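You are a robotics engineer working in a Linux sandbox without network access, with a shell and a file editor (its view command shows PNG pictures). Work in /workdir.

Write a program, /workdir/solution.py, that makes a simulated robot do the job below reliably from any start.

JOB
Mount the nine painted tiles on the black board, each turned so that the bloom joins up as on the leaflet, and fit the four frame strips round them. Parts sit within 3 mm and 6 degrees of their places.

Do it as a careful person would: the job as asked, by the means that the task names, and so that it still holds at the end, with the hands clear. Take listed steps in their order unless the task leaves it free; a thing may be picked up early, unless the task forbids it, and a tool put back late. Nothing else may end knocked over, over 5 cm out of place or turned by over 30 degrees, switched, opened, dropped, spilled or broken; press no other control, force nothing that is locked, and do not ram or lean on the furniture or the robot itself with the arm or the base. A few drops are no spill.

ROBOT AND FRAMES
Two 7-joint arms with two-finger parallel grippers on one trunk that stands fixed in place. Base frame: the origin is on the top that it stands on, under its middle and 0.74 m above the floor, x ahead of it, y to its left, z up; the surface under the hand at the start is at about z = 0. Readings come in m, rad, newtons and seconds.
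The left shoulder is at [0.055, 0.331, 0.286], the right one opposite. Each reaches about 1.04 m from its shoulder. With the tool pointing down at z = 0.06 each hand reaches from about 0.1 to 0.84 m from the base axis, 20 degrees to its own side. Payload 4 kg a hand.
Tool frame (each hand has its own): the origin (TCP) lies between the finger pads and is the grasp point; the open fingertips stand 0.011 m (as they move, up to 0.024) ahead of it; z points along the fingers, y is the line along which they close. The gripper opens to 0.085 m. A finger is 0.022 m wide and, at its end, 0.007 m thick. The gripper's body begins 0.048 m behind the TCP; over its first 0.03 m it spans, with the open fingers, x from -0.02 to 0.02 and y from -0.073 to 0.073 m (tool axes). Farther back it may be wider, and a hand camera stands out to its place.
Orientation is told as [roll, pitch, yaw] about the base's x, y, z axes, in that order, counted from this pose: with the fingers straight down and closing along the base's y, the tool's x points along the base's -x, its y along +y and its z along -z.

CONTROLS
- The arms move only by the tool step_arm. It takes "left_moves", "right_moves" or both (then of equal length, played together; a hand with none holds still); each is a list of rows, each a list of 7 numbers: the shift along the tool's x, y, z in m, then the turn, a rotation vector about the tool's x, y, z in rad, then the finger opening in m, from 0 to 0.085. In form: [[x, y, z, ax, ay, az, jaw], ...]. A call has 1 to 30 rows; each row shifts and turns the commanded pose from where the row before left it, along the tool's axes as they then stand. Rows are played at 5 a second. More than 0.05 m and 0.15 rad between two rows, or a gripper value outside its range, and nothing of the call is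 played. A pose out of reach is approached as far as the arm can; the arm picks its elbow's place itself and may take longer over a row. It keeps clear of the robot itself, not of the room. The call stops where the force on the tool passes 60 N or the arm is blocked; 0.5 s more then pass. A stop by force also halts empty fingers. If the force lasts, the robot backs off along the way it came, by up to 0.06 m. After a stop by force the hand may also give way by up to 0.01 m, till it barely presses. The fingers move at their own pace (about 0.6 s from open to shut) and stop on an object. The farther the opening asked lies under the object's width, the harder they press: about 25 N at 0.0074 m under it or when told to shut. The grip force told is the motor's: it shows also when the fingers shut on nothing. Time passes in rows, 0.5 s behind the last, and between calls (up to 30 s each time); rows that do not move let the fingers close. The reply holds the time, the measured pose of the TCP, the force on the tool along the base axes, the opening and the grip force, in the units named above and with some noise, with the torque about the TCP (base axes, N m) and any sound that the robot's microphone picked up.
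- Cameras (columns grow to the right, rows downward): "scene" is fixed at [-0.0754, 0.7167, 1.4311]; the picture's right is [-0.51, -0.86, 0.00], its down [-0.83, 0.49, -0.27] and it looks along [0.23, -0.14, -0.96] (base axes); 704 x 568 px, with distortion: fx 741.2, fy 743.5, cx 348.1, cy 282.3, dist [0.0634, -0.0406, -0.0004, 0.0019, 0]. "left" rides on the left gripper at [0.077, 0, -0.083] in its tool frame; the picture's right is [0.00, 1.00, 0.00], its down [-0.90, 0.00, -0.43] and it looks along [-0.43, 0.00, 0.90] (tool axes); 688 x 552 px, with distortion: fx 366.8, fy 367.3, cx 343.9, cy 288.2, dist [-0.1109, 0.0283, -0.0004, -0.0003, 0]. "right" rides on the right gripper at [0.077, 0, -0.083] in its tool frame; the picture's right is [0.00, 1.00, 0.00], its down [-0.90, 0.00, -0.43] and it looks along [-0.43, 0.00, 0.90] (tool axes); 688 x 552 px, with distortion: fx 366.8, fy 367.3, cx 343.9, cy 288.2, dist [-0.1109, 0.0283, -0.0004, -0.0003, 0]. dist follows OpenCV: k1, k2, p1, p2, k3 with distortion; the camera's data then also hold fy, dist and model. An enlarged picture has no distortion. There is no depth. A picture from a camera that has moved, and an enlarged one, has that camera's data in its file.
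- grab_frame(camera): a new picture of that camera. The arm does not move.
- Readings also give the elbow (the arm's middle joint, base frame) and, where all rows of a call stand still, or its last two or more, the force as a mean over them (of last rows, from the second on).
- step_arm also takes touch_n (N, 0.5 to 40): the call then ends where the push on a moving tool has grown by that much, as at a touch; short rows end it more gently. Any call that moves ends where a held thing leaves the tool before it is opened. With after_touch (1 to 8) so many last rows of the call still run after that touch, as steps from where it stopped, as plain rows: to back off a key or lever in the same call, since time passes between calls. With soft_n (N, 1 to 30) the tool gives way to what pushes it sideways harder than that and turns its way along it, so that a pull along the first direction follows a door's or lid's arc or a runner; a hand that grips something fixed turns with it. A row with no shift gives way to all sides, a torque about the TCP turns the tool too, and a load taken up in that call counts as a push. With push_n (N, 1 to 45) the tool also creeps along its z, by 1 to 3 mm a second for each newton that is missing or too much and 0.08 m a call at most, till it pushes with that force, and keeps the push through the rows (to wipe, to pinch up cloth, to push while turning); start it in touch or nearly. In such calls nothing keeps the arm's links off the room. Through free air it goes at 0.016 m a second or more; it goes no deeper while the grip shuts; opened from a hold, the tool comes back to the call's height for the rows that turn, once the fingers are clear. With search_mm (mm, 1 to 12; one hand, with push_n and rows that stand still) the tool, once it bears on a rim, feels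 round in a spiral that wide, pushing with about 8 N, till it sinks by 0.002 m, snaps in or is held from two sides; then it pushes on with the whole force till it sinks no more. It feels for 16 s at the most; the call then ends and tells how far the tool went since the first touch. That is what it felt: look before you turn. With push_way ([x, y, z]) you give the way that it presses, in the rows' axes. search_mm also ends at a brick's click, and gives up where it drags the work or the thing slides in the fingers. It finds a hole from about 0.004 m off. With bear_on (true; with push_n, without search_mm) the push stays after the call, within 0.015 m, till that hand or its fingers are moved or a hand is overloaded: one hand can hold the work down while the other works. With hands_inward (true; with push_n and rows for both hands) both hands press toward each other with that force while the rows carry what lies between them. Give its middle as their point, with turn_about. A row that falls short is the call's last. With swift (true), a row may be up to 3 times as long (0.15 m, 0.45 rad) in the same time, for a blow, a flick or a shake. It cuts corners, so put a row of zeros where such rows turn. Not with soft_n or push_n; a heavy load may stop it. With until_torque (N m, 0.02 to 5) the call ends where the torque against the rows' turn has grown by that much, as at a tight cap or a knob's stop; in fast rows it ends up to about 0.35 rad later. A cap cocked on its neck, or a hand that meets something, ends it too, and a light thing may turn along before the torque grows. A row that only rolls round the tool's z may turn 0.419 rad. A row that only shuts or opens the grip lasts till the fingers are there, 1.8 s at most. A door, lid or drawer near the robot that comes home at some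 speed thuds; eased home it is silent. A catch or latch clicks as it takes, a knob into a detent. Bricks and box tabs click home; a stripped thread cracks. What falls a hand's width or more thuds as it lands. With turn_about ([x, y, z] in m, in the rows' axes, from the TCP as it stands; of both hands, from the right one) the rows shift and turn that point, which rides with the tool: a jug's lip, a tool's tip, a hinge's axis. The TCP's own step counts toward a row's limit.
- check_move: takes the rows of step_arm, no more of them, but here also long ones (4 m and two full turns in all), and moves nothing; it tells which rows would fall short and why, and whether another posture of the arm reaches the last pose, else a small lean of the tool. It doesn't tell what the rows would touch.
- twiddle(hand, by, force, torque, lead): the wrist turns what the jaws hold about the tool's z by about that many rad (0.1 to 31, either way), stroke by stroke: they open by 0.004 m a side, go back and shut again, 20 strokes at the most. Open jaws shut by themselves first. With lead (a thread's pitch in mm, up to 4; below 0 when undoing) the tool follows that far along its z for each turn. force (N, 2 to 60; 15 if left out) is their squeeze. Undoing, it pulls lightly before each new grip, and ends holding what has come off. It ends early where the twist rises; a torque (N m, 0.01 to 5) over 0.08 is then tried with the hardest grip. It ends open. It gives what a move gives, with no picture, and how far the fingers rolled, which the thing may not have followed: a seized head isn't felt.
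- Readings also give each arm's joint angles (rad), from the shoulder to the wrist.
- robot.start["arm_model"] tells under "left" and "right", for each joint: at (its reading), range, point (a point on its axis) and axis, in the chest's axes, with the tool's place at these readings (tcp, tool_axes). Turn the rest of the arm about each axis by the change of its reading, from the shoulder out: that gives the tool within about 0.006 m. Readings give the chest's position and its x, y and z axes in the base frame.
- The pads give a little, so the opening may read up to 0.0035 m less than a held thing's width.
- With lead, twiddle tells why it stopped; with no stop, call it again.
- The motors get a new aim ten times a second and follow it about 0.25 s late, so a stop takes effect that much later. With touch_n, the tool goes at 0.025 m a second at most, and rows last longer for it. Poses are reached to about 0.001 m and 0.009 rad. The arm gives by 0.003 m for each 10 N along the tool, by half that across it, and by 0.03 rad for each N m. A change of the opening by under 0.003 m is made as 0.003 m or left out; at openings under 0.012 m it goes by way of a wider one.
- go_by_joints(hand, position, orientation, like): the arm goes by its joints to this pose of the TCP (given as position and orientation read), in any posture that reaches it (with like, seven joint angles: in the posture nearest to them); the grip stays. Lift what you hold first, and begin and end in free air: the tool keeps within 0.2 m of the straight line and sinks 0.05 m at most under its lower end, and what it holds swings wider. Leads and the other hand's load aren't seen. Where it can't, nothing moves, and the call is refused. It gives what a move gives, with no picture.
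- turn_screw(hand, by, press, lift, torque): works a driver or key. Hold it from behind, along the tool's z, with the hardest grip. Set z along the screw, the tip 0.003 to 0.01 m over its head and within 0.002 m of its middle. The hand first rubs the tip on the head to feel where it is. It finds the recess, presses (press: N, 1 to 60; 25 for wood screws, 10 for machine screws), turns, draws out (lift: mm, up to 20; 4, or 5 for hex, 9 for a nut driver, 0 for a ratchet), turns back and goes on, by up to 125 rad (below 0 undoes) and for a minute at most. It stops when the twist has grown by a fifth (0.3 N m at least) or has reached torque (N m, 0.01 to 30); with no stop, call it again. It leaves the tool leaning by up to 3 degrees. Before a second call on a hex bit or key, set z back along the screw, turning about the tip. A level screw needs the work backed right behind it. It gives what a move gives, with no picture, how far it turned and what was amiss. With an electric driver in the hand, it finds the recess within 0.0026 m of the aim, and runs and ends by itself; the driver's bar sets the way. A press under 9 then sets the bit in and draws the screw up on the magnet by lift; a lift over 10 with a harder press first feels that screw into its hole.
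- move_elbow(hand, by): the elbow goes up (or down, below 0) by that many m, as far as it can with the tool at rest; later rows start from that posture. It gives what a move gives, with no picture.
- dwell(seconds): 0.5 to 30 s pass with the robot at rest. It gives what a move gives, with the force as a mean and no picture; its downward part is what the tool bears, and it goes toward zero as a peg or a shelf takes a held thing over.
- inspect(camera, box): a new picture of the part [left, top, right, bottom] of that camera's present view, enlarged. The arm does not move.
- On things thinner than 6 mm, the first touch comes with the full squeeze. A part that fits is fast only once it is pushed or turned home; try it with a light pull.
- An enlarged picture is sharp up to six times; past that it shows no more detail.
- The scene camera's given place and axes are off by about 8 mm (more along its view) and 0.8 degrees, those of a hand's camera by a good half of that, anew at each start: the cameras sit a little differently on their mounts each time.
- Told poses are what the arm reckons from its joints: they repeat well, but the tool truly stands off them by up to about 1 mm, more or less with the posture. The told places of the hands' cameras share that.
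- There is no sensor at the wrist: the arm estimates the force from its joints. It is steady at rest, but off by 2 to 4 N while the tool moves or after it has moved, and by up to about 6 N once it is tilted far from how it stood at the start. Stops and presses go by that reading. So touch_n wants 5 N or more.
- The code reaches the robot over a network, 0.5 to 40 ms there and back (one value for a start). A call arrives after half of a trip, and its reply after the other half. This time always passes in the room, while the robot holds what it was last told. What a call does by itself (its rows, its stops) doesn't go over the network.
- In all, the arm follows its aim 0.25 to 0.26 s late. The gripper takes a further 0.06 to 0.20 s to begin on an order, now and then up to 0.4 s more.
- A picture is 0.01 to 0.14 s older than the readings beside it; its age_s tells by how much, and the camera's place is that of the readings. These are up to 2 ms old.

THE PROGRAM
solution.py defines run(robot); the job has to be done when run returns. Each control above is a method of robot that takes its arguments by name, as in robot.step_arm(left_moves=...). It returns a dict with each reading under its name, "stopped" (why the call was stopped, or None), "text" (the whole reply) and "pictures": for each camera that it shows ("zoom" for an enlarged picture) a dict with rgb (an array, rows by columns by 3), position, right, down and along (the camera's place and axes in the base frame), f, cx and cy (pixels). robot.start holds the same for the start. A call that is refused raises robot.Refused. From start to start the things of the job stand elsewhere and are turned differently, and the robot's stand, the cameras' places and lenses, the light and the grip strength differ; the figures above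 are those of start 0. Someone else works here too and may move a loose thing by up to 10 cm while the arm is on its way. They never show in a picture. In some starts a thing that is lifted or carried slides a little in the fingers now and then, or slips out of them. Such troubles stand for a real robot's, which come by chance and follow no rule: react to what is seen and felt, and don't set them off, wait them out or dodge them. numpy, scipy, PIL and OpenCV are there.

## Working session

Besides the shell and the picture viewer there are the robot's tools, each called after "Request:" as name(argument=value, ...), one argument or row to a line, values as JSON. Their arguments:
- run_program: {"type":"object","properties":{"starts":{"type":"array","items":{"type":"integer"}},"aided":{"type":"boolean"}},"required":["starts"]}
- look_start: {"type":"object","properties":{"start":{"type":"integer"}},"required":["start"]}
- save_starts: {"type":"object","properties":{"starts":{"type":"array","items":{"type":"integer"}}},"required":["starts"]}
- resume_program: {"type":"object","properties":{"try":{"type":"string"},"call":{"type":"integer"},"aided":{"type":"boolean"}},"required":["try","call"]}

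Start 0 reads:
time_s: 0.0
left_position: [0.065, 0.8013, 0.2906]
left_orientation: [0.0, -0.002, 0.0]
left_contact_force: [0.0, 0.0, 0.0]
left_torque: [0.0, 0.0, 0.0]
left_opening: 0.0853
left_grip_force: 0.1
left_joint angles: [-1.408, 0.405, 0.237, 1.405, -0.098, 1.342, -1.492]
left_elbow: [0.0821, 0.4959, 0.6719]
right_position: [0.3718, 0.0547, 0.2444]
right_orientation: [0.0, 0.0, 0.0]
right_contact_force: [0.0, 0.0, 0.0]
right_torque: [0.0, 0.0, 0.0]
right_opening: 0.0853
right_grip_force: 0.2
right_joint angles: [0.873, 0.492, -0.023, 1.412, 0.012, 1.237, 2.246]
right_elbow: [0.1919, -0.181, 0.6569]
chest position: [0.0002, 0.0001, 0.2858]
chest axes: [[1.0, -0.0002, 0.0], [0.0002, 1.0, 0.0], [0.0, 0.0, 1.0]]
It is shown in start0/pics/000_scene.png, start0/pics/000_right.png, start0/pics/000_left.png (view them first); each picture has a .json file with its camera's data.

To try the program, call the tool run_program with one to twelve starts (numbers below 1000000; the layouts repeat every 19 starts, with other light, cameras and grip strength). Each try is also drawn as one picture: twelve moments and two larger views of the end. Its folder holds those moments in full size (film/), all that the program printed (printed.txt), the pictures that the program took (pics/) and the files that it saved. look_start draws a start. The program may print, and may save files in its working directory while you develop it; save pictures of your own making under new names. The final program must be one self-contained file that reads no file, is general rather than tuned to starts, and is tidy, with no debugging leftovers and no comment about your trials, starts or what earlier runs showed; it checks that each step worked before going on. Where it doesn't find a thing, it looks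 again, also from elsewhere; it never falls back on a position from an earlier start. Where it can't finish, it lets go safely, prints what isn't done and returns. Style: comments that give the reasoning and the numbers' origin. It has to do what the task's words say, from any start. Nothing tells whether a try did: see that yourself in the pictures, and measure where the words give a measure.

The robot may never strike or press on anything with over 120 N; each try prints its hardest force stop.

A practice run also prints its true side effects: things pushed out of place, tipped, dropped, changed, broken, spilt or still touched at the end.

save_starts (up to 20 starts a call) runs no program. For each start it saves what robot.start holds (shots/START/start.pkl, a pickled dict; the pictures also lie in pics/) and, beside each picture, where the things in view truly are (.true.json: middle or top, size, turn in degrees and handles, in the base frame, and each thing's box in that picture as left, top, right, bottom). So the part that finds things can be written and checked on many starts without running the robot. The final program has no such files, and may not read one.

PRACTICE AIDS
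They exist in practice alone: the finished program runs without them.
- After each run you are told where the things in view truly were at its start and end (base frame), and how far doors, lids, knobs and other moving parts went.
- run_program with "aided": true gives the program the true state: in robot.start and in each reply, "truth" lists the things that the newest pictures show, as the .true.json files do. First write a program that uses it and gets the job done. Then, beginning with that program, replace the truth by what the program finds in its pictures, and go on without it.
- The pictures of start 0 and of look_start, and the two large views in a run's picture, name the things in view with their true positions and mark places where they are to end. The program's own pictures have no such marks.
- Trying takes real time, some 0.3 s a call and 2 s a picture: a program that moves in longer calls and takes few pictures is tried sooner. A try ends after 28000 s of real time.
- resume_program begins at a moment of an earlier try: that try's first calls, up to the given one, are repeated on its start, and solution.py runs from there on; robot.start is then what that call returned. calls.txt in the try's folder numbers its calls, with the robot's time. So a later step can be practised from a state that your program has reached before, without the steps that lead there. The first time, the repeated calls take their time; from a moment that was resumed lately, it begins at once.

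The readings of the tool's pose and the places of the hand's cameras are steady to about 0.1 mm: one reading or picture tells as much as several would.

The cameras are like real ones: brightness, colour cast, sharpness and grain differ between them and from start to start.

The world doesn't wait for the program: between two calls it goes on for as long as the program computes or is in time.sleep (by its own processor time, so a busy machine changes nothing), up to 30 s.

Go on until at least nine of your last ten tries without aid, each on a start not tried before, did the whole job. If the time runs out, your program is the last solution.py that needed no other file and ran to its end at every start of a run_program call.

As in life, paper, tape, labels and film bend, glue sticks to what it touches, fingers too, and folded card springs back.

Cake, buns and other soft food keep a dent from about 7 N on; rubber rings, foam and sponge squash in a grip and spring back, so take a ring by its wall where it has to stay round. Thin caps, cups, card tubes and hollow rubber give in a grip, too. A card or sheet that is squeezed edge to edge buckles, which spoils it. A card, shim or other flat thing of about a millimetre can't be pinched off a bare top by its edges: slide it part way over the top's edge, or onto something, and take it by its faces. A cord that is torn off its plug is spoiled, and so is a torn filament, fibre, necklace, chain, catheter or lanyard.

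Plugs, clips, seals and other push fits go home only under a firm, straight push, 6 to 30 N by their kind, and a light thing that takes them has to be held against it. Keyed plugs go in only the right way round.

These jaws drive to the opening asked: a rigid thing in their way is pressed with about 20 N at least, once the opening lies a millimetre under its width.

```bash
cd /workdir; ls -laR . | head -50; cat start0/pics/*.json; nproc; free -g; python3 -c "import cv2, scipy, numpy; print(cv2.__version__, scipy.__version__, numpy.__version__)"
```

```text
.:
total 16
drwxr-xr-x  4 agent agent 4096 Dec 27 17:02 .
drwxr-xr-x 22 root  root  4096 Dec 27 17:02 ..
drwxr-xr-x  2 agent agent 4096 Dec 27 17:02 pics
drwxr-xr-x  3 agent agent 4096 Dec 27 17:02 start0

./pics:
total 8
drwxr-xr-x 2 agent agent 4096 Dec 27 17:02 .
drwxr-xr-x 4 agent agent 4096 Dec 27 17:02 ..

./start0:
total 12
drwxr-xr-x 3 agent agent 4096 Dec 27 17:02 .
drwxr-xr-x 4 agent agent 4096 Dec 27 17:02 ..
drwxr-xr-x 2 agent agent 4096 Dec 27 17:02 pics

./start0/pics:
total 1720
drwxr-xr-x 2 agent agent   4096 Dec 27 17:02 .
drwxr-xr-x 3 agent agent   4096 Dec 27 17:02 ..
-rw-r--r-- 1 agent agent    274 Jan  1  1970 000_left.json
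-rw-r--r-- 1 agent agent 574711 Jan  1  1970 000_left.png
-rw-r--r-- 1 agent agent    276 Jan  1  1970 000_right.json
-rw-r--r-- 1 agent agent 489097 Jan  1  1970 000_right.png
-rw-r--r-- 1 agent agent    277 Jan  1  1970 000_scene.json
-rw-r--r-- 1 agent agent 670155 Jan  1  1970 000_scene.png
{"position": [-0.0124, 0.8018, 0.3738], "right": [0.0, 1.0, -0.0009], "down": [0.9016, 0.0004, 0.4326], "along": [0.4326, -0.0008, -0.9016], "f": 366.8, "cx": 343.9, "cy": 288.2, "fy": 367.3, "dist": [-0.1109, 0.0283, -0.0004, -0.0003, 0], "model": "radial", "age_s": 0.033}{"position": [0.2939, 0.0543, 0.3277], "right": [-0.0006, 1.0, -0.0002], "down": [0.9023, 0.0006, 0.4311], "along": [0.4311, 0.0001, -0.9023], "f": 366.8, "cx": 343.9, "cy": 288.2, "fy": 367.3, "dist": [-0.1109, 0.0283, -0.0004, -0.0003, 0], "model": "radial", "age_s": 0.043}{"position": [-0.0754, 0.7167, 1.4311], "right": [-0.5098, -0.8603, 0.0], "down": [-0.8293, 0.4914, -0.266], "along": [0.2288, -0.1356, -0.964], "f": 741.2, "cx": 348.1, "cy": 282.3, "fy": 743.5, "dist": [0.0634, -0.0406, -0.0004, 0.0019, 0], "model": "radial", "age_s": 0.106}2
               total        used        free      shared  buff/cache   available
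Mem:               3           0           3           0           0           3
Swap:              0           0           0
4.12.0 1.16.1 2.3.5
```

View /workdir/start0/pics/000_scene.png

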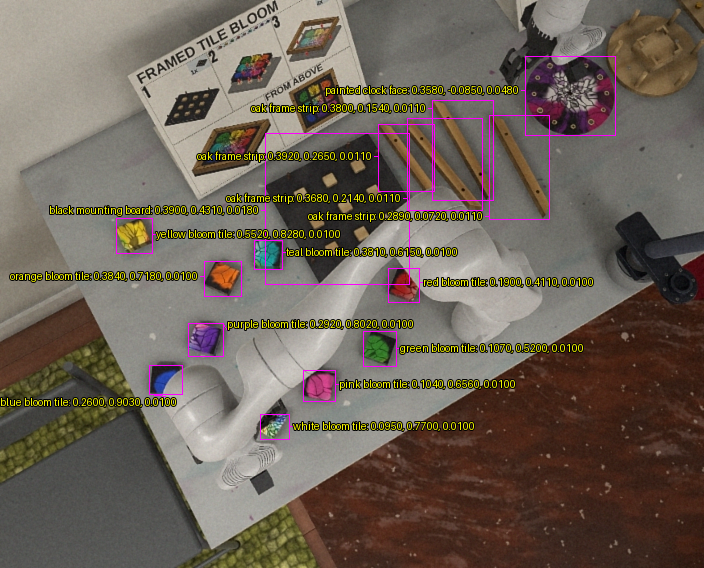

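View /workdir/start0/pics/000_right.png

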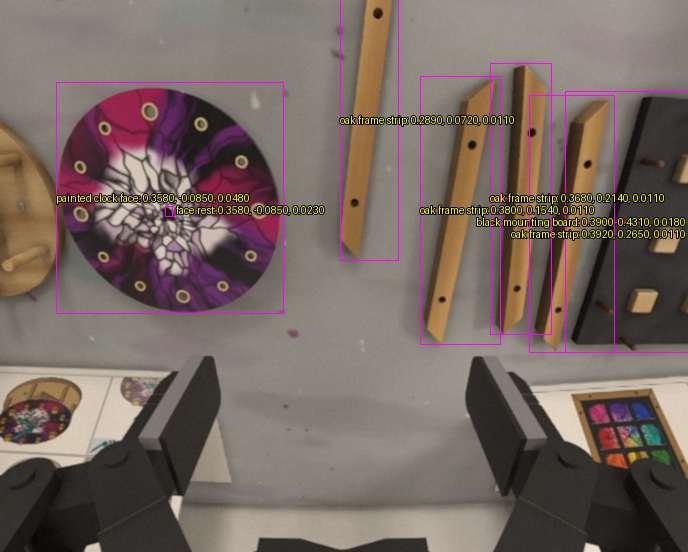

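View /workdir/start0/pics/000_left.png

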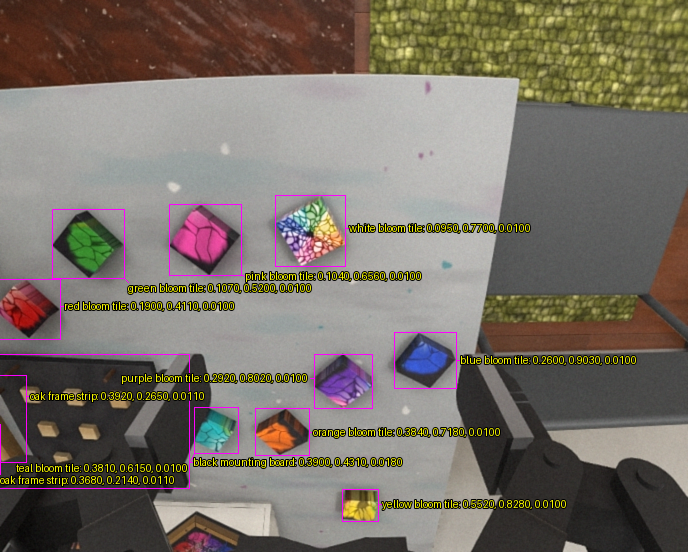

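Request:
save_starts(
  starts=[0,1,2,3,4,5,6,7,8,9,10,11,12,13,14,15,16,17,18],
)

```text
shots/0: start.pkl, pics/000_scene.true.json, pics/000_right.true.json, pics/000_left.true.json
shots/1: start.pkl, pics/000_scene.true.json, pics/000_right.true.json, pics/000_left.true.json
shots/2: start.pkl, pics/000_scene.true.json, pics/000_right.true.json, pics/000_left.true.json
shots/3: start.pkl, pics/000_scene.true.json, pics/000_right.true.json, pics/000_left.true.json
shots/4: start.pkl, pics/000_scene.true.json, pics/000_right.true.json, pics/000_left.true.json
shots/5: start.pkl, pics/000_scene.true.json, pics/000_right.true.json, pics/000_left.true.json
shots/6: start.pkl, pics/000_scene.true.json, pics/000_right.true.json, pics/000_left.true.json
shots/7: start.pkl, pics/000_scene.true.json, pics/000_right.true.json, pics/000_left.true.json
shots/8: start.pkl, pics/000_scene.true.json, pics/000_right.true.json, pics/000_left.true.json
shots/9: start.pkl, pics/000_scene.true.json, pics/000_right.true.json, pics/000_left.true.json
shots/10: start.pkl, pics/000_scene.true.json, pics/000_right.true.json, pics/000_left.true.json
shots/11: start.pkl, pics/000_scene.true.json, pics/000_right.true.json, pics/000_left.true.json
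shots/12: start.pkl, pics/000_scene.true.json, pics/000_right.true.json, pics/000_left.true.json
shots/13: start.pkl, pics/000_scene.true.json, pics/000_right.true.json, pics/000_left.true.json
shots/14: start.pkl, pics/000_scene.true.json, pics/000_right.true.json, pics/000_left.true.json
shots/15: start.pkl, pics/000_scene.true.json, pics/000_right.true.json, pics/000_left.true.json
shots/16: start.pkl, pics/000_scene.true.json, pics/000_right.true.json, pics/000_left.true.json
shots/17: start.pkl, pics/000_scene.true.json, pics/000_right.true.json, pics/000_left.true.json
shots/18: start.pkl, pics/000_scene.true.json, pics/000_right.true.json, pics/000_left.true.json
```

```bash
cd /workdir; ls shots/0 shots/0/pics; python3 -c "
import json
d=json.load(open('shots/0/pics/000_scene.true.json'))
print(type(d))
for t in (d if isinstance(d,list) else d.items()): print(t)
import pickle
s=pickle.load(open('shots/0/start.pkl','rb'))
for k,v in s.items():
    if k=='pictures':
        for c,p in v.items(): print(c,{a:(b if a!='rgb' else b.shape) for a,b in p.items()})
    else: print(k,repr(v))
"
```

```text
shots/0:
pics
start.pkl

shots/0/pics:
000_left.json
000_left.png
000_left.true.json
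000_right.json
000_right.png
000_right.true.json
000_scene.json
000_scene.png
000_scene.true.json
<class 'dict'>
('time_s', 0.0)
('things', [{'name': 'black mounting board', 'centre': [0.39, 0.431, 0.018], 'size': [0.244, 0.244, 0.035], 'yaw': -91.0, 'tilt': 0, 'foot_top_z': [0.0, 0.035], 'box': [265, 133, 409, 284]}, {'name': 'blue bloom tile', 'centre': [0.26, 0.903, 0.01], 'size': [0.052, 0.052, 0.02], 'yaw': 149.0, 'tilt': 0, 'foot_top_z': [0.0, 0.02], 'box': [149, 365, 182, 394]}, {'name': 'purple bloom tile', 'centre': [0.292, 0.802, 0.01], 'size': [0.052, 0.052, 0.02], 'yaw': -45.0, 'tilt': 0, 'foot_top_z': [0.0, 0.02], 'box': [188, 323, 223, 356]}, {'name': 'pink bloom tile', 'centre': [0.104, 0.656, 0.01], 'size': [0.052, 0.052, 0.02], 'yaw': 49.0, 'tilt': 0, 'foot_top_z': [0.0, 0.02], 'box': [303, 370, 335, 401]}, {'name': 'teal bloom tile', 'centre': [0.381, 0.615, 0.01], 'size': [0.052, 0.052, 0.02], 'yaw': 56.0, 'tilt': 0, 'foot_top_z': [0.0, 0.02], 'box': [254, 240, 282, 269]}, {'name': 'white bloom tile', 'centre': [0.095, 0.77, 0.01], 'size': [0.052, 0.052, 0.02], 'yaw': 28.0, 'tilt': 0, 'foot_top_z': [0.0, 0.02], 'box': [260, 414, 289, 439]}, {'name': 'red bloom tile', 'centre': [0.19, 0.411, 0.01], 'size': [0.052, 0.052, 0.02], 'yaw': 38.0, 'tilt': 0, 'foot_top_z': [0.0, 0.02], 'box': [388, 268, 419, 302]}, {'name': 'green bloom tile', 'centre': [0.107, 0.52, 0.01], 'size': [0.052, 0.052, 0.02], 'yaw': 130.0, 'tilt': 0, 'foot_top_z': [0.0, 0.02], 'box': [363, 331, 396, 366]}, {'name': 'yellow bloom tile', 'centre': [0.552, 0.828, 0.01], 'size': [0.052, 0.052, 0.02], 'yaw': -95.0, 'tilt': 0, 'foot_top_z': [0.0, 0.02], 'box': [116, 218, 152, 253]}, {'name': 'orange bloom tile', 'centre': [0.384, 0.718, 0.01], 'size': [0.052, 0.052, 0.02], 'yaw': 35.0, 'tilt':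 0, 'foot_top_z': [0.0, 0.02], 'box': [204, 261, 241, 296]}, {'name': 'oak frame strip', 'centre': [0.392, 0.265, 0.011], 'size': [0.242, 0.018, 0.022], 'yaw': 3.0, 'tilt': 0, 'foot_top_z': [0.0, 0.022], 'box': [378, 124, 434, 191]}, {'name': 'oak frame strip', 'centre': [0.368, 0.214, 0.011], 'size': [0.242, 0.018, 0.022], 'yaw': -175.0, 'tilt': 0, 'foot_top_z': [0.0, 0.022], 'box': [407, 118, 482, 210]}, {'name': 'oak frame strip', 'centre': [0.38, 0.154, 0.011], 'size': [0.242, 0.018, 0.022], 'yaw': -4.0, 'tilt': 0, 'foot_top_z': [0.0, 0.022], 'box': [432, 100, 493, 200]}, {'name': 'oak frame strip', 'centre': [0.289, 0.072, 0.011], 'size': [0.242, 0.018, 0.022], 'yaw': -6.0, 'tilt': 0, 'foot_top_z': [0.0, 0.022], 'box': [489, 115, 549, 219]}, {'name': 'painted clock face', 'centre': [0.358, -0.085, 0.048], 'size': [0.18, 0.18, 0.006], 'yaw': -90.0, 'tilt': 0, 'foot_top_z': [0.045, 0.051], 'box': [525, 56, 615, 135]}, {'name': 'face rest', 'centre': [0.358, -0.085, 0.023], 'size': [0.075, 0.075, 0.045], 'yaw': -90.0, 'tilt': 0, 'foot_top_z': [0.0, 0.045]}])
stopped None
text 'time_s: 0.0\nleft_position: [0.065, 0.8013, 0.2906]\nleft_orientation: [0.0, -0.002, 0.0]\nleft_contact_force: [0.0, 0.0, 0.0]\nleft_torque: [0.0, 0.0, 0.0]\nleft_opening: 0.0853\nleft_grip_force: 0.1\nleft_joint angles: [-1.408, 0.405, 0.237, 1.405, -0.098, 1.342, -1.492]\nleft_elbow: [0.0821, 0.4959, 0.6719]\nright_position: [0.3718, 0.0547, 0.2444]\nright_orientation: [0.0, 0.0, 0.0]\nright_contact_force: [0.0, 0.0, 0.0]\nright_torque: [0.0, 0.0, 0.0]\nright_opening: 0.0853\nright_grip_force: 0.2\nright_joint angles: [0.873, 0.492, -0.023, 1.412, 0.012, 1.237, 2.246]\nright_elbow: [0.1919, -0.181, 0.6569]\nchest position: [0.0002, 0.0001, 0.2858]\nchest axes: [[1.0, -0.0002, 0.0], [0.0002, 1.0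, 0.0], [0.0, 0.0, 1.0]]'
time_s 0.0
left_position [0.065, 0.8013, 0.2906]
left_orientation [0.0, -0.002, 0.0]
left_contact_force [0.0, 0.0, 0.0]
left_torque [0.0, 0.0, 0.0]
left_opening 0.0853
left_grip_force 0.1
left_joint angles [-1.408, 0.405, 0.237, 1.405, -0.098, 1.342, -1.492]
left_elbow [0.0821, 0.4959, 0.6719]
right_position [0.3718, 0.0547, 0.2444]
right_orientation [0.0, 0.0, 0.0]
right_contact_force [0.0, 0.0, 0.0]
right_torque [0.0, 0.0, 0.0]
right_opening 0.0853
right_grip_force 0.2
right_joint angles [0.873, 0.492, -0.023, 1.412, 0.012, 1.237, 2.246]
right_elbow [0.1919, -0.181, 0.6569]
chest position [0.0002, 0.0001, 0.2858]
chest axes [[1.0, -0.0002, 0.0], [0.0002, 1.0, 0.0], [0.0, 0.0, 1.0]]
scene {'position': array([-0.0754,  0.7167,  1.4311]), 'right': array([-0.5098, -0.8603,  0.    ]), 'down': array([-0.8293,  0.4914, -0.266 ]), 'along': array([ 0.2288, -0.1356, -0.964 ]), 'f': 741.2, 'cx': 348.1, 'cy': 282.3, 'fy': 743.5, 'dist': array([ 0.0634, -0.0406, -0.0004,  0.0019,  0.    ]), 'model': 'radial', 'age_s': 0.106, 'rgb': (568, 704, 3)}
right {'position': array([0.2939, 0.0543, 0.3277]), 'right': array([-6.e-04,  1.e+00, -2.e-04]), 'down': array([9.023e-01, 6.000e-04, 4.311e-01]), 'along': array([ 4.311e-01,  1.000e-04, -9.023e-01]), 'f': 366.8, 'cx': 343.9, 'cy': 288.2, 'fy': 367.3, 'dist': array([-0.1109,  0.0283, -0.0004, -0.0003,  0.    ]), 'model': 'radial', 'age_s': 0.043, 'rgb': (552, 688, 3)}
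left {'position': array([-0.0124,  0.8018,  0.3738]), 'right': array([ 0.e+00,  1.e+00, -9.e-04]), 'down': array([9.016e-01, 4.000e-04, 4.326e-01]), 'along': array([ 4.326e-01, -8.000e-04, -9.016e-01]), 'f': 366.8, 'cx': 343.9, 'cy': 288.2, 'fy': 367.3, 'dist': array([-0.1109,  0.0283, -0.0004, -0.0003,  0.    ]), 'model': 'radial', 'age_s': 0.033, 'rgb': (552, 688, 3)}
arm_model {'left': {'at': [-1.40796, 0.40492, 0.23771, 1.40569, -0.09687, 1.34286, -1.49243], 'range': [[-3.05433, 3.05433], [-2.19911, 2.19911], [-3.05433, 3.05433], [0.03491, 2.53073], [-3.05433, 3.05433], [-2.04204, 2.04204], [-3.05433, 3.05433]], 'point': [[0.06, 0.33, -0.1283], [0.0547, 0.3309, 0.0], [0.0618, 0.4137, 0.1934], [0.0816, 0.4958, 0.3862], [0.0722, 0.6986, 0.3383], [0.0643, 0.8015, 0.3143], [0.0648, 0.8014, 0.1469]], 'axis': [[0.0, 0.0, -1.0], [-0.9868, 0.1622, 0.0], [0.0639, 0.3888, 0.9191], [-0.9941, -0.0559, 0.0927], [-0.0757, 0.971, -0.2267], [-0.9969, -0.0781, -0.0015], [0.0015, -0.0006, -1.0]], 'slides': [False, False, False, False, False, False, False], 'tcp': [0.065, 0.8013, 0.0048], 'tool_axes': [[-1.0, 0.0002, -0.0015], [0.0002, 1.0, -0.0006], [0.0015, -0.0006, -1.0]]}, 'right': {'at': [0.87266, 0.49148, -0.02286, 1.41249, 0.01134, 1.23779, 2.24554], 'range': [[-3.05433, 3.05433], [-2.19911, 2.19911], [-3.05433, 3.05433], [0.03491, 2.53073], [-3.05433, 3.05433], [-2.04204, 2.04204], [-3.05433, 3.05433]], 'point': [[0.06, -0.33, -0.1283], [0.0641, -0.3335, 0.0], [0.1328, -0.2615, 0.1855], [0.1917, -0.1815, 0.3711], [0.3097, -0.0236, 0.303], [0.3721, 0.0547, 0.2683], [0.3719, 0.0548, 0.1009]], 'axis': [[0.0, 0.0, 1.0], [-0.766, 0.6428, 0.0], [-0.3034, -0.3615, -0.8816], [-0.7787, 0.6273, 0.0108], [-0.5901, -0.7382, 0.327], [-0.7811, 0.6244, 0.0], [0.0, 0.0001, 1.0]], 'slides': [False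, False, False, False, False, False, False], 'tcp': [0.3719, 0.0548, -0.0412], 'tool_axes': [[-1.0, -0.0004, 0.0], [-0.0004, 1.0, -0.0001], [0.0, -0.0001, -1.0]]}}
```

```bash
cd /workdir; mkdir -p v; python3 -c "
import cv2, numpy as np
for g in range(0,19,4):
    ims=[cv2.imread(f'shots/{i}/pics/000_scene.png') for i in range(g,min(g+4,19))]
    H=max(i.shape[0] for i in ims);W=max(i.shape[1] for i in ims)
    out=np.zeros((2*H,2*W,3),np.uint8)
    for k,im in enumerate(ims):
        cv2.putText(im,str(g+k),(10,30),0,1,(0,255,255),2)
        out[(k//2)*H:(k//2)*H+im.shape[0],(k%2)*W:(k%2)*W+im.shape[1]]=im
    cv2.imwrite(f'v/scenes{g}.png',out)
"
```

```text
(no output)
```

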